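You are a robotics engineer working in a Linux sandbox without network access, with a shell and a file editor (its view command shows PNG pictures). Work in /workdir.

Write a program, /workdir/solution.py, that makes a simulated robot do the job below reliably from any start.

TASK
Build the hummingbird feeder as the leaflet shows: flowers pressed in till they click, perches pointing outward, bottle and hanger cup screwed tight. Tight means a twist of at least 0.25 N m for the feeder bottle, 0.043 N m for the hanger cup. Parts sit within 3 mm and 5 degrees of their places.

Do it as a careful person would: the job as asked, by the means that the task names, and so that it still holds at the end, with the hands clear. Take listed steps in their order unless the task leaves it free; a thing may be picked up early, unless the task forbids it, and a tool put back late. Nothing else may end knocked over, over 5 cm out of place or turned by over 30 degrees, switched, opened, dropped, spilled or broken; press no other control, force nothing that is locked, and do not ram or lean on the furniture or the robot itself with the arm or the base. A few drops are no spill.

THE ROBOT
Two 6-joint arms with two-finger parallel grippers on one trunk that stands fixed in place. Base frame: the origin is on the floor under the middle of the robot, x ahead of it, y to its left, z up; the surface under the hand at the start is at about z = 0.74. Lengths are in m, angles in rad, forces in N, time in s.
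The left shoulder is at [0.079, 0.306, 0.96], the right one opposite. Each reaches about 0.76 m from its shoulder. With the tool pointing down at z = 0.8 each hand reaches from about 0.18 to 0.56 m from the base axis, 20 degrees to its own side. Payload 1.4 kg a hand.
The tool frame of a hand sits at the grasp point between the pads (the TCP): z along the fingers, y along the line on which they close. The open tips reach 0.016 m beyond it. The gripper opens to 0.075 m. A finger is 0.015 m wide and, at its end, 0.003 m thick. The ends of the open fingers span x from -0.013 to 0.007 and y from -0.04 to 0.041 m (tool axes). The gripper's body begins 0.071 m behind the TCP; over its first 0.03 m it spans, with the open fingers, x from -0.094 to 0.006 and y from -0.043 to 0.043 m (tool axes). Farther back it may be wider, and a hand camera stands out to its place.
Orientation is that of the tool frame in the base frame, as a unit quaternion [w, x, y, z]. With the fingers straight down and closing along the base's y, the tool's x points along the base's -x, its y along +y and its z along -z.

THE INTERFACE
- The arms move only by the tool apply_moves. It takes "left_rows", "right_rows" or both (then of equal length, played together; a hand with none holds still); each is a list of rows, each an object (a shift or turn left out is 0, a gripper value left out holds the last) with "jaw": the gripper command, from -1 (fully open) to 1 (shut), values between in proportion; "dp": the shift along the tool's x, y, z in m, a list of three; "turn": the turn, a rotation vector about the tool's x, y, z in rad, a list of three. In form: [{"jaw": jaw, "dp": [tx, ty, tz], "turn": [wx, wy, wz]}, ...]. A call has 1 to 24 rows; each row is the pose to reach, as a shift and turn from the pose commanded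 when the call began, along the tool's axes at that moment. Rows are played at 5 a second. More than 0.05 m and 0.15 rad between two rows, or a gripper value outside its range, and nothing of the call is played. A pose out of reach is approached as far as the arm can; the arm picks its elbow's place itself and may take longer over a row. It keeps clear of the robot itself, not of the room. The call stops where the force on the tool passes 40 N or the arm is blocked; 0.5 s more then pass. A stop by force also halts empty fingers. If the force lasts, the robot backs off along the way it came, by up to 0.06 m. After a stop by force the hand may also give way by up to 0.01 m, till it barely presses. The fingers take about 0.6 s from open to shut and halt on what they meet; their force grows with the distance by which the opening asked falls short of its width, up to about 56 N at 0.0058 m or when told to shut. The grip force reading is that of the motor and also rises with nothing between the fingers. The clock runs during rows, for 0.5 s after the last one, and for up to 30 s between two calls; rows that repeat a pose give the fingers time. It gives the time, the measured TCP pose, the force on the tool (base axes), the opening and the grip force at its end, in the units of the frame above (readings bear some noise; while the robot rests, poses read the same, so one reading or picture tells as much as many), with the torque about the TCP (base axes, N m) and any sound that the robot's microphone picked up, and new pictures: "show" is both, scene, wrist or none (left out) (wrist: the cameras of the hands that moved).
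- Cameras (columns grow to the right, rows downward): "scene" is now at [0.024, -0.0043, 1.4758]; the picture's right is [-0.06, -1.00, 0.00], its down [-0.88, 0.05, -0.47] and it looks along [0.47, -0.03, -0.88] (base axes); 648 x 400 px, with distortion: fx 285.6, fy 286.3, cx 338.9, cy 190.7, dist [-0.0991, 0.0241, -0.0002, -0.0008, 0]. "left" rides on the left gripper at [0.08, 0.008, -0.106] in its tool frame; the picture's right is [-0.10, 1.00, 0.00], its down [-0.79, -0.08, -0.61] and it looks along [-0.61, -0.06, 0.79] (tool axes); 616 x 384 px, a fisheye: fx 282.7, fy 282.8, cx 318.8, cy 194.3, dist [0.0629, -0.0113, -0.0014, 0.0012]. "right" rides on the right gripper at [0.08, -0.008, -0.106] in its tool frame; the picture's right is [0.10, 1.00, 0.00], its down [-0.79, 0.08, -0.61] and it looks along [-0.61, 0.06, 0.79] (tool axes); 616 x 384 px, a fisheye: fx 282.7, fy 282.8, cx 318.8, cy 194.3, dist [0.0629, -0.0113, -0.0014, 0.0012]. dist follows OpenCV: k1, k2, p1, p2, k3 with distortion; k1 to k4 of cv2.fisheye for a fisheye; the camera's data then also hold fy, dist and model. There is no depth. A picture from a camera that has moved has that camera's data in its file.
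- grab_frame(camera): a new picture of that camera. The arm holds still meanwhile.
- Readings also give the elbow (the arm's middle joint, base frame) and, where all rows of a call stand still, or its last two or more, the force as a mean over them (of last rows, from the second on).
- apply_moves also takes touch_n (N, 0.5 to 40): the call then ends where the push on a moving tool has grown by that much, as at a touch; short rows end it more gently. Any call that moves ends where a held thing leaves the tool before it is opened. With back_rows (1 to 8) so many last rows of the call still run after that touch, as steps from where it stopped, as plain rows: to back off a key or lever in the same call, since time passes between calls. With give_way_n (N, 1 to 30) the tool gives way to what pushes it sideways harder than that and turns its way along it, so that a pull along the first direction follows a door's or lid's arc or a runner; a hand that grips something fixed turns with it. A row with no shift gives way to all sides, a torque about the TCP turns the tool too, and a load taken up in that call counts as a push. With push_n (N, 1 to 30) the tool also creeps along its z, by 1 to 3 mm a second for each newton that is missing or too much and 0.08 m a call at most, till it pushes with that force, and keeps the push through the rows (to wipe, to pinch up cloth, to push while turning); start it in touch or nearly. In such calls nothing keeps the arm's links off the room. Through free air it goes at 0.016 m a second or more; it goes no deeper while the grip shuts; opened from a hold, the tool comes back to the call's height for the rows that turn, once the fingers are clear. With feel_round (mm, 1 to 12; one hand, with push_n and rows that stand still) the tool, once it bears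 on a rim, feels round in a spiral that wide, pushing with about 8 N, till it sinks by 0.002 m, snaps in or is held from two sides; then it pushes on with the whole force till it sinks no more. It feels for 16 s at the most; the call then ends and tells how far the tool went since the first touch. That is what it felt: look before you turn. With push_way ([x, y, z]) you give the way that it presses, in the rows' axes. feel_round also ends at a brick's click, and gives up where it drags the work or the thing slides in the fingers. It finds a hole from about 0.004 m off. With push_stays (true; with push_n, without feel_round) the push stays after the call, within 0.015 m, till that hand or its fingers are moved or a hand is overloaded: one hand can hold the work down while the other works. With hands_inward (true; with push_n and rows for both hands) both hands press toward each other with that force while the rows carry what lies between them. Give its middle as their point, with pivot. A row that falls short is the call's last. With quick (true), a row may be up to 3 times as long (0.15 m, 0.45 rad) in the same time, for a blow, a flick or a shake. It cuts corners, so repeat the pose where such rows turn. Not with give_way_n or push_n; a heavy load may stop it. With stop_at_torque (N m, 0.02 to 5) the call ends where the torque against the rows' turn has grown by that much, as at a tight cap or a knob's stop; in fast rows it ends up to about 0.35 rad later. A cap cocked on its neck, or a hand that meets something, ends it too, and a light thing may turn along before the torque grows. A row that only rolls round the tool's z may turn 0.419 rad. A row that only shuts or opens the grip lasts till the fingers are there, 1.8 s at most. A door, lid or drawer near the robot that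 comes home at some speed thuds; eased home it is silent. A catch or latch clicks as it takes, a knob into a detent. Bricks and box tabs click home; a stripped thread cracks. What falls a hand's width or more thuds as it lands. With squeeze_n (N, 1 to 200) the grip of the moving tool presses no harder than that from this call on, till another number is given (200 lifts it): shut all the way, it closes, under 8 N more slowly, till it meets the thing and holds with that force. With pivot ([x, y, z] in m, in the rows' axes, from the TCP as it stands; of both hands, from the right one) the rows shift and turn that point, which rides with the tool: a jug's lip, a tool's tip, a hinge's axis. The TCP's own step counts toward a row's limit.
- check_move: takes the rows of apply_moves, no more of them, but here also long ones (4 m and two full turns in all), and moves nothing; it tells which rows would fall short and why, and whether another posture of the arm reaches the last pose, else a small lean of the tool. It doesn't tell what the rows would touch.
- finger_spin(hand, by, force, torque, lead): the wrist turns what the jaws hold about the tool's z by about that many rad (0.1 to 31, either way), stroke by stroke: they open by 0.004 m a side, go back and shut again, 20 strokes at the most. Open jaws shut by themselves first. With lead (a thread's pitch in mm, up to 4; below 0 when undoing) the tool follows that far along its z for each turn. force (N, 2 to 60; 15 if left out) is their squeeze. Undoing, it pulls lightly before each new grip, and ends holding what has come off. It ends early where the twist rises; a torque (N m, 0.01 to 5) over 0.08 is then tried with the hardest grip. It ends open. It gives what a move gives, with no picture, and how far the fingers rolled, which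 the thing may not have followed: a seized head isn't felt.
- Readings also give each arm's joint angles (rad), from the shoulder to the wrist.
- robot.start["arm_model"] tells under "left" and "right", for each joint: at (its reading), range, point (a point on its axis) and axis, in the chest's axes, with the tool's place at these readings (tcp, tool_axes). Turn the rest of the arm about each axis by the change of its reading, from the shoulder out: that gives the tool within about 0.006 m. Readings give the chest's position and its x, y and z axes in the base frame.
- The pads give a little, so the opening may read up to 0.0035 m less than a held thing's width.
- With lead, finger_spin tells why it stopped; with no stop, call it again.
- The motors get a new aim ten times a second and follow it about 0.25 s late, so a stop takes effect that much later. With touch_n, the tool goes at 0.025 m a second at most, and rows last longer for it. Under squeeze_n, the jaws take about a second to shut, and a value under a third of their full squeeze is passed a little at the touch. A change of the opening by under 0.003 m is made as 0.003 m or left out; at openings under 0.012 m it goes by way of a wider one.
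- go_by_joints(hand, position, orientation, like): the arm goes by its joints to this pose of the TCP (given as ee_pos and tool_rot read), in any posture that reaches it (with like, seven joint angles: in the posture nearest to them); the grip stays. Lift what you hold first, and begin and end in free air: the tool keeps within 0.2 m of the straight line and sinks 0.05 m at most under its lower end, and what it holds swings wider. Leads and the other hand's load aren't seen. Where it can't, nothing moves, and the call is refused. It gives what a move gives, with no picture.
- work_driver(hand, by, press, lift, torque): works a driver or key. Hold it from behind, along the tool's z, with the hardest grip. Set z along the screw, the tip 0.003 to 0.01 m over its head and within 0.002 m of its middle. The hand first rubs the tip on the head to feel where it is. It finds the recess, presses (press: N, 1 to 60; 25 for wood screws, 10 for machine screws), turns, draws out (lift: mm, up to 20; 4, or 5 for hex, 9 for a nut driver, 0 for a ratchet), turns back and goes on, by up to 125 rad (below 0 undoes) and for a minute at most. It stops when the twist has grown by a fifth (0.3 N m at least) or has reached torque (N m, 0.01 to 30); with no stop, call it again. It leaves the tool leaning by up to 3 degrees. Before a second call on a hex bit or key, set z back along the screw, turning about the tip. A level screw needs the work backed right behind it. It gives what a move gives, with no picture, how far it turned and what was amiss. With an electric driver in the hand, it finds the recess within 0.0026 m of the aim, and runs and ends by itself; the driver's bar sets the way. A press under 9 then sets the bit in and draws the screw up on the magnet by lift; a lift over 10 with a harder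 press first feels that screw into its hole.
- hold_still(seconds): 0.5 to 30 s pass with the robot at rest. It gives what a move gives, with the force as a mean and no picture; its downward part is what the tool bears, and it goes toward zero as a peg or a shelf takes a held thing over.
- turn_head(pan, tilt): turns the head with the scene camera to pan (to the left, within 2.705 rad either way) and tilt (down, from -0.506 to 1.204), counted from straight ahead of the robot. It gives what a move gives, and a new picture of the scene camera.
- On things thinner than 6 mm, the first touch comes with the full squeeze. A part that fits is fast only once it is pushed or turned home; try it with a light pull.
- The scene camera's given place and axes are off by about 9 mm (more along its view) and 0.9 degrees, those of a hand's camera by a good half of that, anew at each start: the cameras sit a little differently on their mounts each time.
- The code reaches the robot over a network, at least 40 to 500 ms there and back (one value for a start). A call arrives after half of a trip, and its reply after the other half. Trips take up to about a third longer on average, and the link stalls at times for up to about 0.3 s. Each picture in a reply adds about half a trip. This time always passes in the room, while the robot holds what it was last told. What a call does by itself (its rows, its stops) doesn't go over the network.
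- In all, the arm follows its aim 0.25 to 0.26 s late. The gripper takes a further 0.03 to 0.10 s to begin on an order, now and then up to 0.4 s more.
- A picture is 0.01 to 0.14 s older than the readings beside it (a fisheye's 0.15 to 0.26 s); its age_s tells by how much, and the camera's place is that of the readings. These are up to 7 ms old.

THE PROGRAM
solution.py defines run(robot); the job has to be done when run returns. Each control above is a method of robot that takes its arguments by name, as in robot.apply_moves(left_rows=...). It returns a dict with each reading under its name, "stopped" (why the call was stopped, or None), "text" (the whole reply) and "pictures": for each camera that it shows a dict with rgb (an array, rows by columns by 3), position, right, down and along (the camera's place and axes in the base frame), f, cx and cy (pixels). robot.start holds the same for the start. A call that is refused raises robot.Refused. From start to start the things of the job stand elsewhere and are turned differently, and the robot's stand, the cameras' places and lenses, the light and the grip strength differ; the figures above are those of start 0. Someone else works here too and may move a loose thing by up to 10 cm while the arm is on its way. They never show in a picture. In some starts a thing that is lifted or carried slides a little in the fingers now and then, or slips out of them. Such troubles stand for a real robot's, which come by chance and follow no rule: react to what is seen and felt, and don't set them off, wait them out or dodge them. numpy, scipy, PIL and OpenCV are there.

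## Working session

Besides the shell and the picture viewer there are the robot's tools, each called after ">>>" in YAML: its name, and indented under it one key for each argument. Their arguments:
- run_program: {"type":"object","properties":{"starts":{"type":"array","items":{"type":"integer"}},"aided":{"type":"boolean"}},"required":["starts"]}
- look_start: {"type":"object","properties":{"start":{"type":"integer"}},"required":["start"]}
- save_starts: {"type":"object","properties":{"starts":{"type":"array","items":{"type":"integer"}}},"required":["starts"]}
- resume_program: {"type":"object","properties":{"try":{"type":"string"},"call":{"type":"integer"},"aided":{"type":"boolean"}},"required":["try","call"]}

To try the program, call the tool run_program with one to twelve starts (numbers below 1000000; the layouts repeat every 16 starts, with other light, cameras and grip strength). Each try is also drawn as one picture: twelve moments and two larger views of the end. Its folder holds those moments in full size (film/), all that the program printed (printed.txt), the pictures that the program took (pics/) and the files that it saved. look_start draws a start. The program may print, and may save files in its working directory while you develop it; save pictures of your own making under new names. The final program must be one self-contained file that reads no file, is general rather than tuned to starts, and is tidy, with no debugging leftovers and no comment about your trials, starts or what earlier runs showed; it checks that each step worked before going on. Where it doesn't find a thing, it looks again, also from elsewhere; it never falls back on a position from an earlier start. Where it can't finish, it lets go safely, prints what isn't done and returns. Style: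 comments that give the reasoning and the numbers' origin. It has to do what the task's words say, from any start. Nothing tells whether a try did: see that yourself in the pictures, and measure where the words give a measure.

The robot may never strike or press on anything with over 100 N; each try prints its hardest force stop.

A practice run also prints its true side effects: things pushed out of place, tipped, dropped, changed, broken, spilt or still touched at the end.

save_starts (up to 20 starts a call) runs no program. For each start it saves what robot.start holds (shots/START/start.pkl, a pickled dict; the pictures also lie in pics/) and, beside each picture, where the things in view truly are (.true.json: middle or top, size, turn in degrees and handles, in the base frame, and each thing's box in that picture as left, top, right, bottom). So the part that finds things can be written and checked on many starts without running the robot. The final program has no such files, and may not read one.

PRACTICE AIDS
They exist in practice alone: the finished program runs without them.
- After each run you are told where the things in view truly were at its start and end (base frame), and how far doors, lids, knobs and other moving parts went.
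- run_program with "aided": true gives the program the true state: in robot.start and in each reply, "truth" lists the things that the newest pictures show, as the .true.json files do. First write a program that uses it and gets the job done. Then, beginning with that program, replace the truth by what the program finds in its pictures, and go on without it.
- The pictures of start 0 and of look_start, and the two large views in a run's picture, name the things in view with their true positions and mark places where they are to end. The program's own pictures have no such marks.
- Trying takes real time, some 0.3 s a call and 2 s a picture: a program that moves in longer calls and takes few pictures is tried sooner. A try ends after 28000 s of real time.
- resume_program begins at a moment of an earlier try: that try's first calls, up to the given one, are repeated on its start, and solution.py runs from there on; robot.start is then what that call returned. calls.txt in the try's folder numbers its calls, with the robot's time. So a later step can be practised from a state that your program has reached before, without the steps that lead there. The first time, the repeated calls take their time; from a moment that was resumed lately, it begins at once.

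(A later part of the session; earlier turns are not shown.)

```bash
cd /workdir/runs; for r in 053_*; do echo -n "$r snaps $(grep -c 'snap' $r/log.txt) other: "; grep -o -E "heard: [a-z, ]+" $r/log.txt | sort | uniq -c | tr '\n' ' '; grep -c leant $r/log.txt; grep -B1 "<screw" $r/log.txt | grep turn_down | cut -c1-110; done; grep -E "snap|<press|in_place fl|mounted fl|FAILED" 053_start116/log.txt | head -24| cut -c1-140; echo; grep -E "snap|<press|in_place fl|mounted fl|FAILED" 053_start111/log.txt | head -34| cut -c1-140
```

```text
053_start111 snaps 3 other:       3 heard: snap 0
[661] <turn_down 9 -> 6.0 push 18 z 131.9 F [-1.6  2.1 17.5] Mz 0.47 w 54.5
[826] <turn_down 9 -> 7.1 push 7 z 186.5 F [-0.1  1.1  7.6] Mz 0.26 w 45.2
053_start112 snaps 3 other:       3 heard: snap 0
[606] <turn_down 9 -> 6.1 push 18 z 129.4 F [-1.9  0.8 17.6] Mz 0.45 w 54.4
[950] <turn_down 9 -> 7.4 push 7 z 185.9 F [ 0.4 -0.9  7.9] Mz 0.2 w 44.8
053_start113 snaps 3 other:       3 heard: snap 0
[668] <turn_down 9 -> 6.0 push 18 z 129.2 F [-0.8  0.9 18.2] Mz 0.41 w 55.0
[870] <turn_down 9 -> 7.9 push 7 z 187.8 F [0.3 0.1 4.9] Mz 0.15 w 44.7
053_start114 snaps 3 other:       3 heard: snap       1 heard: thud  0
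[789] <turn_down 9 -> 6.5 push 18 z 131.1 F [ 0.4  0.3 19.3] Mz 0.38 w 54.6
[1100] <turn_down 9 -> 7.9 push 7 z 185.8 F [-1.8  1.7  5.2] Mz 0.16 w 45.1
053_start115 snaps 3 other:       3 heard: snap 0
[705] <turn_down 9 -> 6.2 push 18 z 130.5 F [-1.8 -1.6 18. ] Mz 0.46 w 54.9
[1001] <turn_down 9 -> 7.3 push 7 z 183.4 F [0.6 0.6 6.9] Mz 0.16 w 45.3
053_start116 snaps 3 other:       1 heard: pop       2 heard: snap       1 heard: snap  0
[805] <turn_down 9 -> 5.6 push 18 z 130.9 F [ 0.   0.  15.4] Mz 0.47 w 55.0
[1038] <turn_down 9 -> 7.5 push 7 z 187.6 F [-2.8 -1.3  6.9] Mz 0.14 w 45.3
053_start117 snaps 3 other:       3 heard: snap 0
[649] <turn_down 9 -> 5.7 push 18 z 130.3 F [ 1.8  2.1 16.7] Mz 0.45 w 54.6
[862] <turn_down 9 -> 7.4 push 7 z 185.3 F [ 1.1 -0.3  8.1] Mz 0.25 w 44.9
053_start118 snaps 3 other:       3 heard: snap 0
[641] <turn_down 9 -> 6.0 push 18 z 130.6 F [-3.6 -3.  17.1] Mz 0.43 w 54.4
[821] <turn_down 9 -> 7.3 push 7 z 184.9 F [0.1 0.7 5.8] Mz 0.2 w 44.9
053_start119 snaps 3 other:       3 heard: snap 0
[626] <turn_down 9 -> 6.2 push 18 z 131.3 F [-1.2  3.1 17.3] Mz 0.39 w 55.1
[787] <turn_down 9 -> 7.2 push 7 z 186.2 F [ 1.6 -0.8  8.2] Mz 0.25 w 44.6
053_start120 snaps 3 other:       3 heard: snap 0
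[775] <turn_down 9 -> 5.7 push 18 z 131.7 F [-2.1  2.7 18.8] Mz 0.6 w 54.4
[953] <turn_down 9 -> 7.8 push 9 z 184.0 F [ 0.3 -1.5  8.1] Mz 0.19 w 45.0
053_start121 snaps 3 other:       3 heard: snap 0
[551] <turn_down 9 -> 5.7 push 18 z 129.7 F [-0.1 -0.3 17.3] Mz 0.48 w 55.0
[763] <turn_down 9 -> 7.6 push 7 z 187.5 F [1.4 1.  8.4] Mz 0.19 w 44.8
053_start123 snaps 3 other:       3 heard: snap       1 heard: thud  0
[773] <turn_down 9 -> 6.1 push 18 z 131.4 F [-2.3  1.4 17.5] Mz 0.4 w 55.1
[1055] <turn_down 9 -> 7.5 push 7 z 186.5 F [ 0.9 -1.2  8. ] Mz 0.22 w 44.8
[169] <press [-0. -0. -6.] z 48.8 F [-0.6, 0.3, 6.9] w 45.3
[221] <press [-0. -0. -4.] z 60.9 F [0.7, 0.2, 4.5] w 23.8
[232] apply_moves: heard: snap
[232] <press [-0. -0. -8.] z 47.4 F [0.5, -1.1, 6.9] w 23.8
[236] CHECKPOINT mounted flower 2 t=515 cpu=79
[308] <press [-0. -0. -4.] z 51.6 F [0.1, 0.2, 2.6] w 24.0
[311] apply_moves: heard: snap
[311] <press [-0. -0. -8.] z 48.7 F [0.5, 0.2, 7.4] w 24.0
[315] CHECKPOINT mounted flower 3 t=670 cpu=87
[386] <press [-0. -0. -4.] z 58.5 F [-1.3, 0.7, 2.8] w 23.6
[395] <press [-0. -0. -4.] z 47.0 F [-0.1, 0.5, 0.0] w 23.6
[398] <press [-0. -0. -8.] z 46.3 F [0.4, -1.0, 7.2] w 23.6
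[399] <press [ -0.  -0. -13.] z 44.9 F [0.9, 0.4, 12.2] w 23.6
[400] <press [ -0.  -0. -18.] z 43.6 F [-0.1, 1.1, 17.9] w 23.6
[401] <press [ -0.  -0. -23.] z 40.9 F [-1.0, 0.2, 23.0] w 23.6
[405] FAILED the left arm stopped: stopped in row 5 (left hand): the arm was blocked (hand on something outside); the commanded pose is now 
[405] <press [ -0.  -0. -28.] z 47.4 F [0.7, 0.4, 1.1] w 23.3
[407] apply_moves: heard: snap | stopped in row 8 (left hand): the arm was blocked (hand on something outside); the commanded pose is now th
[409] FAILED the left arm stopped: stopped in row 8 (left hand): the arm was blocked (hand on something outside); the commanded pose is now 
[409] <press [ -0.  -0. -35.] z 47.4 F [0.7, 1.0, 1.8] w 23.3
[413] CHECKPOINT mounted flower 1 t=867 cpu=104
[443] <press [-0. -0. -8.] z 42.8 F [0.0, 0.6, 6.5] w 13.3
[444] <press [ -0.  -0. -14.] z 41.9 F [-0.3, -0.4, 12.1] w 13.3
[523] <press [-0. -0. -8.] z 47.8 F [0.8, 0.7, 7.0] w 13.0

[194] <press [-0. -0. -6.] z 48.8 F [0.2, -0.8, 6.2] w 45.2
[240] <press [-0. -0. -4.] z 55.0 F [-0.3, -0.2, 1.3] w 23.8
[244] <press [-0. -0. -8.] z 48.3 F [0.7, -0.7, 7.2] w 23.8
[245] apply_moves: heard: snap
[245] <press [ -0.  -0. -13.] z 46.6 F [0.7, 0.2, 12.1] w 23.8
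[249] CHECKPOINT mounted flower 2 t=480 cpu=75
[276] <press [-0. -0. -8.] z 49.4 F [-1.8, 1.0, 6.5] w 23.8
[277] apply_moves: heard: snap
[277] <press [ -0.  -0. -13.] z 48.1 F [0.7, -0.6, 11.8] w 23.8
[281] CHECKPOINT mounted flower 3 t=530 cpu=79
[290] FAILED the flower is not where it was
[296] FAILED the flower is not where it was
[324] <press [-0. -0. -8.] z 46.8 F [0.3, -0.3, 5.8] w 24.1
[325] <press [ -0.  -0. -13.] z 45.4 F [-0.8, -0.2, 11.6] w 24.1
[326] <press [ -0.  -0. -18.] z 44.6 F [0.0, -1.0, 18.6] w 24.1
[327] <press [ -0.  -0. -23.] z 43.3 F [0.1, 0.5, 22.0] w 24.1
[329] <press [ -0.  -0. -28.] z 40.3 F [-1.0, -1.1, 25.5] w 23.8
[331] <press [ -0.  -0. -35.] z 36.9 F [-0.9, 0.0, 32.4] w 23.8
[335] in_place flower 1 aside 0.0 height -0.0 angle 0.3
[335] FAILED the flower has not clicked
[353] <press [-0. -0. -8.] z 48.3 F [-1.5, 1.5, 7.0] w 23.8
[354] apply_moves: heard: snap
[354] <press [ -0.  -0. -13.] z 46.7 F [0.0, 0.1, 11.2] w 23.8
[358] CHECKPOINT mounted flower 1 t=646 cpu=85
[391] <press [-0. -0. -8.] z 42.6 F [-1.3, -0.3, 6.3] w 13.2
[392] <press [ -0.  -0. -14.] z 42.0 F [-0.2, -0.2, 14.0] w 13.2
[422] <press [-0. -0. -8.] z 42.7 F [-0.2, 0.1, 8.5] w 13.2
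[423] <press [ -0.  -0. -14.] z 41.6 F [1.0, -0.8, 13.3] w 13.2
[503] <press [-0. -0. -8.] z 44.6 F [1.5, 1.3, 7.7] w 13.2
[504] <press [ -0.  -0. -14.] z 43.4 F [0.8, 1.5, 13.3] w 13.2
[575] <press [-0. -0. -7.] z 146.3 F [-1.5, 0.4, 6.3] w 54.8
[594] <press [-0. -0. -7.] z 133.2 F [-0.1, 0.2, 6.7] w 54.5
[616] <press [-0. -0. -7.] z 133.9 F [1.0, -0.4, 6.2] w 54.5
[636] <press [-0. -0. -7.] z 133.5 F [0.7, -0.1, 8.0] w 54.5
```

```bash
cd /workdir/dev; grep -n pop ../runs/0[3-5]*/log.txt | cut -c1-200; W=220 sh win.sh 053_start116 376 416 "XXX"; grep -E "^(39[5-9]|40[0-9]|41[0-3]) " ../runs/053_start116/times.txt | cut -c1-120; sed -n '/def play/,/def view/p' src/50_arm.py | head -150
```

```text
../runs/053_start116/log.txt:273:[408] go_by_joints: heard: pop
[379] obs L basin ok sup 0.88 n 536 rel [-1.2 1.7 -1.1 mm -0.0 -0.1 -0.0 deg] own 1.8 0.2s
[379] obs L flower6 NO sup 0.43 0.52 0.35 0.56 0.44 0.45 0.52 0.54 0.54 0.55 0.56 0.44 0.53 0.42 n 80 rel [0.0 0.0 0.0 mm 0.0 0.0 0.0 deg] own 0.0 0.4s
[379] <watch 1/1 in base (38.8 -2.7 50.9 | yaw -0.1 tilt 0.5) sd [0.9 0.2 0.5 mm 0.5 0.6 0.8 deg] F 1.0
[381] obs L basin ok sup 0.86 n 589 rel [-1.1 -1.5 -0.1 mm 0.1 -0.0 -0.2 deg] own 0.7 0.2s
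[381] obs L flower6 ok sup 0.44 0.62 0.47 0.63 0.54 0.60 0.65 0.60 0.63 0.55 0.62 0.52 0.59 0.49 n 78 rel [-5.2 0.9 2.4 mm -0.6 3.6 -4.6 deg] own 5.8 0.5s
[381] <watch 2/1 in base (33.8 3.1 39.4 | yaw -4.5 tilt 3.8) sd [1.1 0.1 0.6 mm 0.4 0.7 0.8 deg] F 1.4
[384] settle l NO 3 [6.7 -2.5 -3.8 mm 0.5 -3.8 4.5 deg] -> [-1.1 -2.4 -0.1 mm 0.4 -1.5 0.2 deg]
[386] <press [-0. -0. -4.] z 58.5 F [-1.3, 0.7, 2.8] w 23.6
[386] <plunge aim [40.   0.  19.5] at [ 2.1  2.4 12. ] mouth 12.7 F [-1.3  0.7  2.8]
[387] obs L basin ok sup 0.86 n 625 rel [-0.8 -0.0 -0.4 mm 0.1 0.1 -0.1 deg] own 0.3 0.9s
[387] obs L flower6 ok sup 0.52 0.52 0.52 0.53 0.54 0.54 0.56 0.55 0.54 0.53 0.52 0.57 0.51 0.58 n 81 rel [-0.4 0.0 0.2 mm 0.1 -0.0 -0.1 deg] own 0.4 0.8s
[387] <watch 2/1 in base (42.6 2.5 32.2 | yaw 0.0 tilt 0.6) sd [0.8 0.1 0.5 mm 0.3 0.6 0.6 deg] F 2.8
[390] obs L basin ok sup 0.85 n 618 rel [0.4 -1.0 0.9 mm -0.1 -0.1 0.1 deg] own 0.3 0.4s
[390] obs L flower6 ok sup 0.55 0.54 0.51 0.54 0.58 0.53 0.54 0.56 0.52 0.54 0.52 0.56 0.54 0.57 n 82 rel [-0.2 0.0 0.1 mm 0.0 -0.1 -0.1 deg] own 0.2 0.6s
[390] <watch 2/1 in base (38.9 2.2 34.9 | yaw 0.0 tilt 0.2) sd [0.7 0.1 0.4 mm 0.2 0.5 0.5 deg] F 0.2
[393] settle l NO 3 [1.3 -2.3 0.3 mm -0.2 0.0 -0.0 deg] -> [0.6 -0.8 0.2 mm 0.2 0.0 -0.0 deg]
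[395] <press [-0. -0. -4.] z 47.0 F [-0.1, 0.5, 0.0] w 23.6
[395] <plunge aim [40.2 -0.1 19.5] at [-5.8  3.2  0.7] mouth 12.7 F [-0.1  0.5  0. ]
[396] obs L basin ok sup 0.11 0.82 n 721 rel [-5.6 2.3 -0.6 mm 0.2 -0.2 1.1 deg] own 6.1 0.8s
[396] obs L flower6 NO sup 0.29 0.41 0.58 0.34 0.57 0.32 0.50 0.34 0.47 0.46 0.43 0.40 0.38 0.39 0.41 0.38 0.46 0.53 0.40 0.45 0.54 0.40 0.50 0.48 0.40 0.48 0.46 0.54 0.47 0.40 0.48 0.37 0.56 0.49 0.43 0.52 0.43 0.51 n 5
[396] <watch 1/1 in base (40.0 0.0 20.7 | yaw -1.1 tilt 1.3) sd [0.7 0.1 0.4 mm 0.2 0.5 0.5 deg] F 0.0
[398] <press [-0. -0. -8.] z 46.3 F [0.4, -1.0, 7.2] w 23.6
[399] <press [ -0.  -0. -13.] z 44.9 F [0.9, 0.4, 12.2] w 23.6
[400] <press [ -0.  -0. -18.] z 43.6 F [-0.1, 1.1, 17.9] w 23.6
[401] <press [ -0.  -0. -23.] z 40.9 F [-1.0, 0.2, 23.0] w 23.6
[403] apply_moves: stopped in row 5 (left hand): the arm was blocked (hand on something outside); the commanded pose is now the measured one
[403] >take_aim left lag [  3. 189. 109. 201. -82.   2.] F [-0.4 -0.3  6. ]
[404] >take_aim right lag [-4. -7. -1.  7.  6. -7.] F [-0.6  0.3 -0.8]
[405] FAILED the left arm stopped: stopped in row 5 (left hand): the arm was blocked (hand on something outside); the commanded pose is now the measured one
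[405] <press [ -0.  -0. -28.] z 47.4 F [0.7, 0.4, 1.1] w 23.3
[407] apply_moves: heard: snap | stopped in row 8 (left hand): the arm was blocked (hand on something outside); the commanded pose is now the measured one
[407] >take_aim left lag [  5. 234. 116. 241. -90.   1.] F [-0.4  0.7  6.7]
[408] go_by_joints: heard: pop
[408] >take_aim right lag [-1.  0. -0. -0. -0. -0.] F [0.7 0.3 0.2]
[409] FAILED the left arm stopped: stopped in row 8 (left hand): the arm was blocked (hand on something outside); the commanded pose is now the measured one
[409] <press [ -0.  -0. -35.] z 47.4 F [0.7, 1.0, 1.8] w 23.3
[413] obs L basin ok sup 0.81 n 653 rel [0.2 -2.0 0.7 mm -0.0 -0.3 -0.4 deg] own 0.7 0.2s
[413] obs L flower6 ok sup 0.69 0.67 n 56 rel [0.1 -0.0 0.4 mm -0.0 -0.5 0.0 deg] own 0.4 0.1s
[413] <watch 2/1 in base (40.1 -0.1 20.5 | yaw -1.0 tilt 1.2) sd [0.2 0.2 0.3 mm 0.4 0.5 0.5 deg] F -0.3
[413] CHECKPOINT mounted flower 1 t=867 cpu=104
[413] <mount None
[413] CHECKPOINT stage perch 1 t=867 cpu=104
[413] >work_through 
[413] >take_aim left lag [  3. -17.   1.  16.   6.   3.] F [ 1.  -2.2 -0.3]
[414] >take_aim right lag [ 0. -0.  0.  0. -0.  0.] F [-0.2 -0.5  0.7]
395 apply_moves 5 2.20 4.25 1798601799.1 play/press/plunge/insert/set_in/mount/work_through/build
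396 grab_frame 0 0.00 1.70 1798601803.4 view/watch/look/insert/set_in/mount/work_through/build
397 apply_moves 3 4.20 8.49 1798601807.0 play/follow/glide/press_home/mount/work_through/build
398 apply_moves 5 2.00 4.42 1798601815.5 play/press/press_home/mount/work_through/build
399 apply_moves 5 2.00 3.87 1798601819.9 play/press/press_home/mount/work_through/build
400 apply_moves 5 2.00 3.53 1798601823.8 play/press/press_home/mount/work_through/build
401 apply_moves 5 2.00 3.73 1798601827.3 play/press/press_home/mount/work_through/build
402 apply_moves 1 1.20 2.18 1798601831.1 play/set_jaw/press_home/mount/work_through/build
403 apply_moves 5 2.40 4.76 1798601833.3 play/press/press_home/mount/work_through/build
404 go_by_joints 0 1.20 2.60 1798601838.0 take_aim/play/press/press_home/mount/work_through/build
405 go_by_joints 0 1.20 2.92 1798601840.6 take_aim/play/press/press_home/mount/work_through/build
406 apply_moves 1 1.20 3.01 1798601843.6 play/set_jaw/press_home/mount/work_through/build
407 apply_moves 8 2.90 6.45 1798601846.6 play/press/press_home/mount/work_through/build
408 go_by_joints 0 1.10 2.73 1798601853.0 take_aim/play/press/press_home/mount/work_through/build
409 go_by_joints 0 1.20 3.27 1798601855.8 take_aim/play/press/press_home/mount/work_through/build
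410 apply_moves 2 1.40 3.66 1798601859.0 play/relax/open_up/mount/work_through/build
411 apply_moves 1 1.70 2.20 1798601862.7 play/set_jaw/open_up/mount/work_through/build
412 apply_moves 10 3.00 2.50 1798601864.9 play/follow/glide/move_clear/back_off/mount/work_through/build
413 grab_frame 0 0.00 1.39 1798601867.4 view/watch/mount/work_through/build
    def play_at(self, q):
        return np.clip(self.play + (q[..., 0] - self.read[0]) / PLAY, -1, 1)

    def frames(self, q):
        return self.parent.pose() @ link_frames(self.sign, q + self.causes(q) @ self.value)

    def pose(self):
        inputs = (self.read, self.value, self.parent.value)
        if any(new is not old for new, old in zip(inputs, self.known)):
            self.known = inputs + (self.frames(self.read)[5],)
        return self.known[3]

    def motions(self):
        return joint_motions(self.sign, self.frames(self.read)) @ self.causes(self.read)

    def drift(self):
        return self.value - self.prior

    def step(self, change):
        self.value = self.value + change


def camera_pose(picture):
    u, _, v = np.linalg.svd(np.c_[picture["right"], picture["down"], picture["along"]])
    return frame(u @ v, picture["position"])


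def eased(count):
    t = np.arange(1, count + 1) / count
    return t * t * (3 - 2 * t)


class Arm:
    """One arm: where its hand truly is, and moves that allow for its soft, sticky joints."""

    def __init__(self, robot, belief, side):
        self.robot, self.side, self.sign = robot, side, 1 if side == "right" else -1
        self.origin = shift(0.06, -0.3 * self.sign, 0.92)
        # The spreads of the foot's and the camera's poses cover what the task says that they may be off by.
        self.foot = Node(belief, None, self.origin, spread(2 * MM, (0.012, 0.02, 0.001)))
        self.joints = Joints(belief, self.foot, self.sign)
        self.hand = Node(belief, self.joints, np.eye(4), WOBBLE)
        self.held, self.grip, self.span = None, None, 0.0  # the part in the hand, by which of its grips, how wide
        self.jaw, self.heard, self.other = FULL_OPENING, "", None
        self.note(robot.start)
        self.aim = self.q
        picture = robot.start["pictures"][side]
        self.camera = Node(belief, self.hand, inverse(self.read_pose(self.q)) @ camera_pose(picture),
                           spread((4 * MM, 4 * MM, 10 * MM), 0.01))
        self.cast = colour_cast(picture["rgb"])

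    @property
    def q(self):
        return self.joints.read

    def pose(self):
        return self.hand.pose()

    def read_pose(self, q):
        return self.origin @ link_frames(self.sign, q)[..., 5, :, :]

    def note(self, reply):
        """Take in a reply's readings.  The position is the steadiest of them, so it refines the angles."""
        q = np.delete(reply[self.side + "_joint angles"], 2)
        told = frame(Rotation.from_quat(np.roll(reply[self.side + "_tool_rot"], -1)).as_matrix(),
                     reply[self.side + "_ee_pos"])
        frames = self.origin @ link_frames(self.sign, q)
        weights = 1 / spread(0.12 * MM, 0.001)  # these, and the angles' 0.0006, are the readings' rounding and noise
        rows = weights[:, None] * (adjoint(inverse(frames[5])) @ joint_motions(self.sign, frames))
        q = q + np.linalg.solve(rows.T @ rows + np.eye(6) / 0.0006 ** 2,
                                rows.T @ (weights * to_twist(inverse(frames[5]) @ told)))
        # The unexplained error belongs to a posture: it fades as the arm moves on, and a new one comes.
        keep = np.exp(-abs(q - self.q).max() / 0.4)
        covariance = self.hand.belief.covariance
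        covariance[self.hand.slot] *= keep
        covariance[:, self.hand.slot] *= keep
        self.hand.loosen(WOBBLE * np.sqrt(1.03 - keep ** 2))
        self.hand.value = self.hand.prior = from_twist(keep * to_twist(self.hand.value))
        self.joints.play, self.joints.read = self.joints.play_at(q), q
        self.width = reply[self.side + "_width"]
        self.force, self.twist = np.array(reply[self.side + "_force"]), reply[self.side + "_moment"][2]
        self.heard += reply.get("text", "")

    def solve(self, poses):
        """The readings at which the hand truly has these poses."""
        true = joints_for(self.sign, inverse(self.foot.pose()) @ poses)
        q = true - self.joints.value[:6]
        good = leeway(q) > -0.1
        for _ in range(2):
            q[good] = true[good] - self.joints.causes(q[good]) @ self.joints.value
        return q

    def solve_near(self, poses):
        """The same close to the present posture, where the hand's present error holds too."""
        return self.solve(poses @ inverse(self.hand.value))

    def rows(self, aims):
        twists, last = to_twist(inverse(self.read_pose(self.aim)) @ self.read_pose(aims)), np.zeros(3)
        for twist in twists:  # past half a turn, a rotation vector has to run on and not flip
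            twist[3:] = last = min(twist[3:], twist[3:] - 2 * np.pi * unit(twist[3:]),
                                   key=lambda way: np.linalg.norm(way - last))
        jaw = 1 - 2 * self.jaw / FULL_OPENING
        return {self.side + "_rows": [{"dp": t[:3].tolist(), "turn": t[3:].tolist(), "jaw": jaw} for t in twists]}

    def allowed(self, corners):
        """Whether the robot, which keeps clear of itself, would go through these postures."""
        postures = np.vstack([np.linspace(a, b, 24 // len(corners) + 1)[1:]
                              for a, b in zip([self.q] + corners, corners)])
        try:
            return "short" not in self.robot.check_move(**self.rows(postures))["text"]
        except self.robot.Refused:
            return True  # too long to be checked in one go; play notices a row that falls short

    def play(self, aims, **options):
        """Send the joints' aims as rows.  Raises Failed if the robot stops or falls short on the way."""
        for some in np.array_split(aims, (len(aims) + 19) // 20):
            try:
                reply = self.robot.apply_moves(**self.rows(some), **options)
            except self.robot.Refused as refusal:
                raise Failed(f"the robot refuses a move of the {self.side} arm: {refusal}")
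            self.note(reply)
            self.aim = some[-1]
            if reply["stopped"] or "out of reach" in reply["text"]:
                self.take_aim()
                self.other.note(reply)
                self.other.take_aim()  # a stop resets what both arms were told
                raise Failed(f"the {self.side} arm stopped: {reply['stopped'] or 'out of reach'}")

    def take_aim(self):
        """After a stop the robot's commanded pose is unknown: command the present one outright."""
        for _ in range(4):
            self.aim, pose = self.q, self.read_pose(self.q)
            try:
                return self.note(self.robot.go_by_joints(
                    hand=self.side, position=pose[:3, 3].tolist(), like=np.insert(self.q, 2, 0).tolist(),
                    orientation=np.roll(Rotation.from_matrix(pose[:3, :3]).as_quat(), 1).tolist()))
            except self.robot.Refused:  # too near the robot itself: up and away from it first
                away = pose[:3, :3].T @ [0.006, -0.004 * self.sign, 0.01]
                self.note(self.robot.apply_moves(**{self.side + "_rows": [{"dp": away.tolist()}]}))

    def bearing(self, q):
        """How far the joints' aims have to lead to bear the held part."""
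        if not self.held:
            return np.zeros(6)
        middle = apply(self.read_pose(q) @ self.held.value, self.held.shape.centre)[0]
        return self.winding(q, middle, self.held.kind.weight * Z)

    def lead(self, ways, q=None):
        """What to add to the joints' aims so that they arrive, moving these ways (-1 to 1)."""
        return ways * FRICTION + self.bearing(self.q if q is None else q)
```

```bash
cd /workdir/dev; sed -n '/    def lead/,$p' src/50_arm.py; grep -n "heard" src/*.py
```

```text
    def lead(self, ways, q=None):
        """What to add to the joints' aims so that they arrive, moving these ways (-1 to 1)."""
        return ways * FRICTION + self.bearing(self.q if q is None else q)

    def spaced(self, aims):
        """The aims, with more between them wherever a step would pass a row's limits (0.05 m, 0.15 rad)."""
        if not np.isfinite(aims).all():
            raise Failed(f"the {self.side} arm cannot reach that far")
        out, last = [], self.aim
        for aim in aims:
            step = to_twist(inverse(self.read_pose(last)) @ self.read_pose(aim))
            count = int(max(np.linalg.norm(step[:3]) / 0.044, np.linalg.norm(step[3:]) / 0.135)) + 1
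            out += list(np.linspace(last, aim, count + 1)[1:])
            last = aim
        return np.array(out)

    def leading(self, postures):
        """Aims for these postures, each joint's leading by its friction in the way that it moves."""
        ways = np.clip((self.aim - self.q - self.lead(0)) / FRICTION, -1, 1)
        aims, last = [], self.q
        for q in postures:
            ways = np.clip(ways + (q - last) / 0.001, -1, 1)
            aims.append(q + self.lead(ways, q))
            last = q
        return np.array(aims + aims[-1:])

    def follow(self, postures):
        self.play(self.spaced(self.leading(postures)))
        # Near itself the robot may cut a row a little short without a word; all later rows would be off by that.
        lag = self.aim - self.q - self.lead(0)
        excess = lag - np.clip(lag, -2 * FRICTION, 2 * FRICTION)
        miss = to_twist(inverse(self.read_pose(self.q)) @ self.read_pose(self.q + excess))
        if (abs(miss) > spread(5 * MM, 0.03)).any():
            self.take_aim()

    def winding(self, postures, point, force):
        """How far each joint's aim has to lead for the hand to exert this force at a point."""
        return np.r_[force, np.cross(point, force)] @ joint_motions(self.sign, self.joints.frames(postures)) / STIFFNESS

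    def settle(self, held, target, allowed, tries=4):
        """Bring a frame that rides on the hand to a target, within what is allowed along and about its axes.

        The big joints stick and then jump by 2 mm or so, so the wrist makes the last, small corrections.
        Each move lands about 0.7 mm off by chance, so more tries only help by luck.
        """
        for _ in range(tries):
            pose = self.pose() @ held
            miss = to_twist(inverse(pose) @ target) / allowed
            if abs(miss).max() < 1:
                return
            rows = adjoint(inverse(pose)) @ joint_motions(self.sign, self.joints.frames(self.q)) / allowed[:, None]
            for moving in (np.arange(6) > 2, np.ones(6, bool)):
                some = rows * moving
                step = np.linalg.solve(some.T @ some + np.eye(6) / 0.02 ** 2, some.T @ miss)
                if abs(rows @ step - miss).max() < 0.7:
                    break
            way = np.sign(step) * (abs(step) > 0.001)
            aim = self.q + step * abs(way) + self.lead(way * SHORT_MOVE)
            self.play(self.spaced([(self.aim + aim) / 2, aim, aim]))

    def travel(self, corners):
        """Straight in joint space from corner to corner, slowing at each so that the lag cuts none."""
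        postures, last = [], self.q
        for q in corners:
            poses = self.read_pose(np.linspace(last, q, 9))
            steps = to_twist(inverse(poses[:-1]) @ poses[1:])
            # Each step is an eighth of the leg, and an eased move peaks at 1.5 times its mean speed.
            count = 12 * max(np.linalg.norm(steps[:, :3], axis=1).max() / 0.04,
                             np.linalg.norm(steps[:, 3:], axis=1).max() / 0.13)
            postures += list(last + eased(int(count) + 2)[:, None] * (q - last))
            last = q
        self.follow(postures)

    def line_to(self, pose, count):
        start = self.pose()
        return self.solve_near(start @ from_twist(eased(count)[:, None] * to_twist(inverse(start) @ pose)))

    def glide(self, pose, pace=0.008):
        """In a straight line, at about that many m a row."""
        step = to_twist(inverse(self.pose()) @ pose)
        postures = self.line_to(pose, int(max(np.linalg.norm(step[:3]) / pace, np.linalg.norm(step[3:]) / 0.07)) + 2)
        if leeway(postures).min() < -0.02:
            raise Failed(f"the {self.side} arm cannot reach that far")
        self.follow(postures)

    def relax(self):
        """Aim where the joints are, so that they press on nothing."""
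        aim = self.q + self.lead(0)
        self.play(self.spaced([(self.aim + aim) / 2, aim]))

    def press(self, point, force):
        """Push with a force at a point of the hand, building it up over a second."""
        aim = self.q + self.lead(0) + self.winding(self.q, point, force)
        try:
            self.play(self.spaced(self.aim + eased(5)[:, None] * (aim - self.aim)))
        except Failed:
            pass  # a hard push counts as a blocked arm; what it has done shows in the part

    def set_jaw(self, opening, **options):
        self.jaw = float(np.clip(opening, 0, FULL_OPENING))
        self.play(self.aim[None], **options)

    def load(self):
        """The weight (N) that the hand bears."""
        return -self.robot.hold_still(seconds=2)[self.side + "_force"][2]

    def gripping(self):
        """Whether the shut fingers have a thing of the expected width between them; the pads give by up to 3.5 mm."""
        return self.width > max(self.span - 4 * MM, 0.4 * self.span)

    def view(self):
        return View(self.robot.grab_frame(camera=self.side)["pictures"][self.side], self.camera, self.cast)


def finger_spheres():
    """(x, y from the pad's plane, z, radius) of spheres that fill one finger."""
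    out = []
    for z in (14, 11, 8, 4, 0, -5, -10, -16, -23, -31, -41, -53):
        x, inner, outer = (np.interp(z, FINGER[:, 0], FINGER[:, k]) for k in (1, 2, 3))
        inner *= z < -25  # the pads themselves are flat
        r = (outer - inner) / 2
        count = int((FINGER_EDGE - x - 2 * r) / max(1.6 * r, 3.2)) + 2
        out += [(along, inner + r, z, r) for along in np.linspace(x + r, FINGER_EDGE - r, count)]
    return np.array(out) * MM


FINGER_SPHERES = finger_spheres()
# Finger slide, roll housing and camera with its stalk (tool frame), and the links (link, x, z, radius), in mm:
# from the task's figures for the gripper, and from the arm's outline in the other cameras.
BODY_SPHERES = np.array([(x, y, -84, 20) for x in (-80, -56, -32, -8) for y in (-30, 0, 30)]
                        + [(-44, 0, z, 37) for z in (-115, -145, -175, -200)]
                        + [(10, 0, -122, 16), (35, 0, -124, 14), (60, 0, -122, 14), (88, 0, -118, 27)]) * MM
LINK_SPHERES = ([(1, 0, z, 50) for z in (130, 200, 264)] + [(2, x, 60, 48) for x in (40, 90, 140, 190, 245)]
                + [(3, 37, 20, 48), (3, 74, 35, 48)])


def hand_spheres(opening):
    finger = FINGER_SPHERES + [0, opening / 2, 0, 0]
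    return np.vstack([finger, finger * [1, -1, 1, 1], BODY_SPHERES])


def arm_spheres(frames, opening):
    """Centres (..., n, 3) and radii of spheres round the whole arm."""
    hand = hand_spheres(opening)
    links = [apply(frames[..., link, :, :], np.array([x, 0, z]) * MM) for link, x, z, _ in LINK_SPHERES]
    return (np.concatenate([apply(frames[..., 5, :, :], hand[:, :3])] + links, -2),
            np.r_[hand[:, 3], [r * MM for *_, r in LINK_SPHERES]])


def gaps(centres, radii, other_centres, other_radii):
    """For each of the first spheres, the gap to the nearest of the others."""
    squares = (centres ** 2).sum(-1)[..., None] + (other_centres ** 2).sum(-1) - 2 * centres @ other_centres.T
    return (np.sqrt(np.maximum(squares, 0)) - other_radii).min(-1) - radii


src/50_arm.py:131:        self.jaw, self.heard, self.other = FULL_OPENING, "", None
src/50_arm.py:169:        self.heard += reply.get("text", "")
src/85_handling.py:255:            if "snap" in arm.heard or (place[2] < step.inside and np.hypot(*place[:2]) < 5 * MM):
src/90_job.py:160:        self.left.heard = self.right.heard = ""
src/90_job.py:192:            if "snap" in arm.heard:
src/90_job.py:197:        return "snap" in arm.heard
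src/90_job.py:213:            if step.clicks and self.silent.count(step.name) < 2:  # if it stays silent, it has clicked unheard
```

```bash
cd /workdir/runs; for r in 112 113 115 123; do echo == $r; grep -E ">grasp.*cup|>hand_over|FAILED|lay_down|>insert.*158|<hand_over|<take|mounted bottle" 053_start$r/log.txt | sed -n '/mounted bottle/,$p' | cut -c1-150; done
```

```text
== 112
[610] CHECKPOINT mounted bottle t=1140 cpu=127
[617] >grasp right cup (348.0 -258.8 22.7 | yaw 131.4 tilt 89.4) k11 w45 at [-8.5    0.    21.722] z [0.966 0.    0.259] open 61 tilt 16 c 2.9
[633] <take width 45.4 grip off [0.3 -0.2 -0.6 mm -1.1 -0.0 -0.5 deg]
[633] >hand_over right k265 w45 at [-0.  -0.  32.8] z [ 0.  0. -1.] at (415.4 -104.2 146.2 | yaw 140.4 tilt 123.1)
[654] <hand_over width 45.1 grip off [-1.0 -1.0 0.2 mm -0.3 0.2 0.1 deg]
[654] >insert left seat [  0.    0.  158.8] basin (391.6 74.2 0.7 | yaw 170.5 tilt 0.1)
[671] FAILED the right arm stopped: out of reach
[671] >lay_down left cup
[701] >grasp left cup (455.9 -109.7 5.8 | yaw 88.6 tilt 42.3) k169 w45 at [-0.  -0.  32.8] z [ 0.  0. -1.] open 61 tilt 42 c 1.9
[718] <take width 45.4 grip off [-0.0 -0.2 0.1 mm -1.0 0.1 0.7 deg]
[718] >insert left seat [  0.    0.  158.8] basin (391.0 74.2 1.7 | yaw 170.4 tilt 0.0)
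[722] FAILED the left arm stopped: stopped in row 6 (left hand): the held thing left the tool; the commanded pose is now the measured one
[744] >grasp left cup (445.9 -106.5 0.1 | yaw -97.2 tilt 1.0) k164 w45 at [-3.111 -3.111 31.621] z [ 0.354  0.354 -0.866] open 61 tilt 31 c 1.7
[763] <take width 45.4 grip off [-1.2 0.1 -0.7 mm 0.8 0.5 2.1 deg]
[763] FAILED no hand can mount the hanger cup as it is held
[763] >lay_down left cup
[808] >grasp left cup (446.9 -108.8 6.6 | yaw 172.4 tilt 43.3) k264 w45 at [-0.  -0.  32.8] z [ 0.  0. -1.] open 61 tilt 43 c 1.9
[825] <take width 45.1 grip off [0.6 0.1 0.7 mm 0.5 -0.0 1.2 deg]
[825] >insert left seat [  0.    0.  158.8] basin (371.7 54.0 0.2 | yaw 145.6 tilt 0.1)
== 113
[672] CHECKPOINT mounted bottle t=1157 cpu=123
[679] >grasp right cup (377.0 -421.7 7.4 | yaw 53.7 tilt 45.7) k15 w45 at [-8.5    0.    26.278] z [ 0.966  0.    -0.259] open 61 tilt 40 c 2.9
[684] FAILED the hanger cup is not where it was
[686] >grasp right cup (379.0 -422.8 9.7 | yaw 52.4 tilt 43.0) k463 w45 at [-4.4    4.4   30.223] z [ 0.5   -0.5   -0.707] open 61 tilt 3 c 1.5
[701] <take width 45.4 grip off [-0.2 -0.6 -0.9 mm -3.4 0.1 -3.1 deg]
[701] FAILED no hand can mount the hanger cup as it is held
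[701] >lay_down right cup
[732] >grasp left cup (367.1 213.3 5.7 | yaw 120.4 tilt 43.1) k169 w45 at [-0.  -0.  32.8] z [ 0.  0. -1.] open 61 tilt 43 c 2.6
[747] <take width 45.6 grip off [0.1 0.1 0.2 mm -0.1 -0.5 -1.4 deg]
[747] >insert left seat [  0.    0.  158.8] basin (356.4 40.4 1.3 | yaw -10.7 tilt 0.1)
== 115
[709] CHECKPOINT mounted bottle t=1336 cpu=157
[716] >grasp right cup (371.3 -414.1 6.7 | yaw 155.5 tilt 44.5) k173 w45 at [ 3.111  3.111 31.621] z [-0.354 -0.354 -0.866] open 61 tilt 16 c 1.6
[729] <take width 45.3 grip off [-0.0 -0.0 -1.3 mm 0.0 0.6 0.7 deg]
[729] FAILED no hand can mount the hanger cup as it is held
[729] >lay_down right cup
[758] >grasp left cup (478.5 155.4 5.8 | yaw 81.4 tilt 43.4) k419 w45 at [-4.25   7.361 26.278] z [ 0.483 -0.837 -0.259] open 61 tilt 42 c 1.2
[771] <take width 45.0 grip off [-0.3 -0.0 0.3 mm -0.4 -0.8 0.2 deg]
[771] FAILED no hand can mount the hanger cup as it is held
[771] >lay_down left cup
[801] >grasp right cup (424.4 138.5 5.3 | yaw 37.9 tilt 43.1) k14 w45 at [-8.5    0.    26.278] z [ 0.966  0.    -0.259] open 61 tilt 36 c 1.8
[819] <take width 45.6 grip off [-0.2 -0.5 1.4 mm -2.5 0.9 -0.5 deg]
[819] >hand_over right k656 w19 at [ 0.    6.93 -3.43] z [-0.    -0.707  0.707] at (414.4 96.6 95.8 | yaw 155.5 tilt 138.0)
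[839] <hand_over width 18.0 grip off [-1.2 0.0 0.7 mm -0.4 -0.7 -1.0 deg]
[839] >hand_over left k312 w45 at [-0.  -0.  32.8] z [ 0.  0. -1.] at (410.6 95.0 154.6 | yaw 124.0 tilt 104.7)
[860] <hand_over width 45.3 grip off [-0.6 0.0 0.0 mm 0.5 0.5 -0.5 deg]
[860] >insert right seat [  0.    0.  158.8] basin (385.0 -40.0 1.4 | yaw 67.3 tilt 0.1)
== 123
[777] CHECKPOINT mounted bottle t=1343 cpu=158
[784] >grasp right cup (296.5 -269.2 23.1 | yaw 151.0 tilt 89.7) k61 w45 at [-8.5   -2.278 24.   ] z [0.966 0.259 0.   ] open 61 tilt 7 c 1.5
[799] <take width 42.7 grip off [-0.6 0.2 -0.0 mm 0.0 0.1 -0.1 deg]
[799] >hand_over right k313 w45 at [-0.  -0.  32.8] z [ 0.  0. -1.] at (417.0 -102.8 101.2 | yaw 146.8 tilt 118.7)
[820] <hand_over width 44.8 grip off [-0.8 0.1 0.7 mm 0.3 -0.5 2.0 deg]
[820] >insert left seat [  0.    0.  158.8] basin (371.5 53.8 1.6 | yaw 57.7 tilt 0.1)
[837] FAILED the right arm stopped: out of reach
[837] >lay_down left cup
[844] FAILED the left arm stopped: stopped in row 13 (left hand): the held thing left the tool; the commanded pose is now the measured one
[865] >grasp left cup (301.2 293.7 6.2 | yaw -112.9 tilt 43.4) k414 w45 at [-3.111  5.389 30.223] z [ 0.354 -0.612 -0.707] open 61 tilt 2 c 1.5
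[879] <take width 44.8 grip off [-0.5 0.0 -0.0 mm -0.8 2.4 -1.7 deg]
[879] FAILED no hand can mount the hanger cup as it is held
[879] >lay_down left cup
[921] >grasp left cup (333.5 276.4 6.5 | yaw -25.6 tilt 42.3) k312 w45 at [-0.  -0.  32.8] z [ 0.  0. -1.] open 61 tilt 42 c 2.0
[937] <take width 45.5 grip off [-1.4 -0.0 0.9 mm -0.2 -1.4 -0.3 deg]
[937] >insert left seat [  0.    0.  158.8] basin (352.4 76.0 0.3 | yaw 82.4 tilt 0.0)
```

```bash
cd /workdir/runs; grep -E "^(66[0-9]|67[0-1]) " 053_start112/times.txt | cut -c1-110; grep -E "^\[(66[5-9]|67[01])\]" 053_start112/log.txt | cut -c1-330;  grep -E "^(83[0-7]) " 053_start123/times.txt | cut -c1-110; grep -E "^\[(83[2-7])\]" 053_start123/log.txt | cut -c1-330; grep -E "FAILED" 053_start114/log.txt 053_start123/log.txt| cut -c1-130; grep -c "out of reach" 04[4-9]*/log.txt | grep -v ":0"
```

```text
660 grab_frame 0 0.00 1.28 1798602444.7 view/watch/look/insert/set_in/mount/work_through/build
661 check_move 24 0.00 3.48 1798602449.0 allowed/route/post/spot/insert/set_in/mount/work_through/build
662 apply_moves 18 8.10 4.94 1798602452.5 play/follow/travel/post/spot/insert/set_in/mount/work_through/build
663 apply_moves 17 4.20 4.75 1798602457.5 play/follow/travel/post/spot/insert/set_in/mount/work_through/build
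664 grab_frame 0 0.00 1.55 1798602462.2 view/watch/look/insert/set_in/mount/work_through/build
665 grab_frame 0 0.00 1.30 1798602463.8 view/watch/look/insert/set_in/mount/work_through/build
666 check_move 24 0.00 2.15 1798602466.7 allowed/route/post/spot/insert/set_in/mount/work_through/build
667 apply_moves 15 4.30 1.73 1798602468.9 play/follow/travel/post/spot/insert/set_in/mount/work_through/build
668 go_by_joints 0 1.00 1.05 1798602470.7 take_aim/play/follow/travel/post/spot/insert/set_in/mount/work_throu
670 apply_moves 1 1.20 1.09 1798602472.1 take_aim/play/follow/travel/post/spot/insert/set_in/mount/work_throug
671 go_by_joints 0 1.00 1.09 1798602473.2 take_aim/play/follow/travel/post/spot/insert/set_in/mount/work_throu
[665] obs L basin ok sup 0.68 n 597 rel [-0.1 0.1 0.1 mm -0.1 0.1 0.1 deg] own 0.3 0.3s
[665] obs L cup ok sup 0.62 0.61 0.59 0.56 0.56 0.60 n 204 rel [0.1 -0.0 -0.1 mm 0.0 -0.1 -0.2 deg] own 0.1 0.5s
[665] obs R basin ok sup 0.76 n 501 rel [-1.0 -0.5 -0.2 mm 0.0 -0.1 -0.3 deg] own 0.5 0.3s
[665] obs R cup ok sup 0.57 0.57 n 72 rel [0.1 -0.5 0.2 mm 0.2 0.2 0.0 deg] own 0.1 0.1s
[665] <watch 2/2 in base (-0.1 -3.0 184.0 | yaw 0.2 tilt 1.5) sd [0.5 0.4 0.3 mm 0.2 0.3 0.9 deg] F 0.6
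[667] apply_moves: right hand out of reach, approached as far as the arm can: row 4 (row 4: the arm would meet the other arm; short by 0.011 m and 0.0 rad)
[667] >take_aim right lag [-204.  -79.  -38.   98. -303. -708.] F [-0.4 -0.9  0.2]
[668] >take_aim left lag [ -0. -15.   1.  -3.   4.   0.] F [ 1.2 -1.2  0. ]
[669] REFUSED go_by_joints it found no way there; nothing moved
[671] FAILED the right arm stopped: out of reach
[671] >lay_down left cup
830 apply_moves 17 4.10 5.08 1798602684.9 play/follow/travel/post/spot/insert/set_in/mount/work_through/build
831 apply_moves 16 3.80 4.72 1798602690.0 play/follow/travel/post/spot/insert/set_in/mount/work_through/build
832 grab_frame 0 0.00 1.33 1798602694.7 view/watch/look/insert/set_in/mount/work_through/build
833 grab_frame 0 0.00 1.17 1798602696.0 view/watch/look/insert/set_in/mount/work_through/build
834 check_move 24 0.00 1.99 1798602698.6 allowed/route/post/spot/insert/set_in/mount/work_through/build
835 apply_moves 20 2.90 1.24 1798602700.7 play/follow/travel/post/spot/insert/set_in/mount/work_through/build
836 go_by_joints 0 0.80 1.10 1798602701.9 take_aim/play/follow/travel/post/spot/insert/set_in/mount/work_throu
837 go_by_joints 0 0.90 1.23 1798602703.0 take_aim/play/follow/travel/post/spot/insert/set_in/mount/work_throu
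[833] obs L basin ok sup 0.76 n 604 rel [-0.1 -0.2 -0.2 mm 0.0 -0.0 -0.0 deg] own 0.2 0.3s
[833] obs L cup ok sup 0.69 0.71 0.68 0.66 0.67 0.65 n 226 rel [0.0 -0.1 -0.0 mm -0.0 -0.0 -0.2 deg] own 0.1 0.5s
[833] obs R basin ok sup 0.79 n 566 rel [-1.2 3.6 -1.8 mm 0.3 0.1 0.0 deg] own 0.7 0.2s
[833] obs R cup NO sup 0.44 0.43 n 83 rel [0.0 0.0 0.0 mm 0.0 0.0 0.0 deg] own 0.0 0.0s
[833] <watch 2/2 in base (1.7 2.4 185.0 | yaw 89.1 tilt 0.4) sd [0.5 0.5 0.4 mm 0.2 0.2 0.7 deg] F 0.4
[835] apply_moves: right hand out of reach, approached as far as the arm can: row 1 (row 1: the arm would meet the other arm; short by 0.013 m and 0.017 rad)
[835] >take_aim right lag [ -526.  -262.    41.    45.  -742. -1624.] F [ 0.2 -1.1 -1.1]
[836] >take_aim left lag [  1. -14.  -1.   0.  -5.   7.] F [ 1.2 -1.1 -0.8]
[837] FAILED the right arm stopped: out of reach
[837] >lay_down left cup
053_start114/log.txt:[180] FAILED the right arm cannot reach that far
053_start114/log.txt:[533] FAILED no hand can mount the perch as it is held
053_start114/log.txt:[839] FAILED the left arm stopped: stopped in row 18 (left hand): the held thing left the tool; the commanded
053_start123/log.txt:[498] FAILED the left hand does not get to the perch
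053_start123/log.txt:[837] FAILED the right arm stopped: out of reach
053_start123/log.txt:[844] FAILED the left arm stopped: stopped in row 13 (left hand): the held thing left the tool; the commanded
053_start123/log.txt:[879] FAILED no hand can mount the hanger cup as it is held
047_start79/log.txt:2
047_start82/log.txt:2
048_start98/log.txt:2
```

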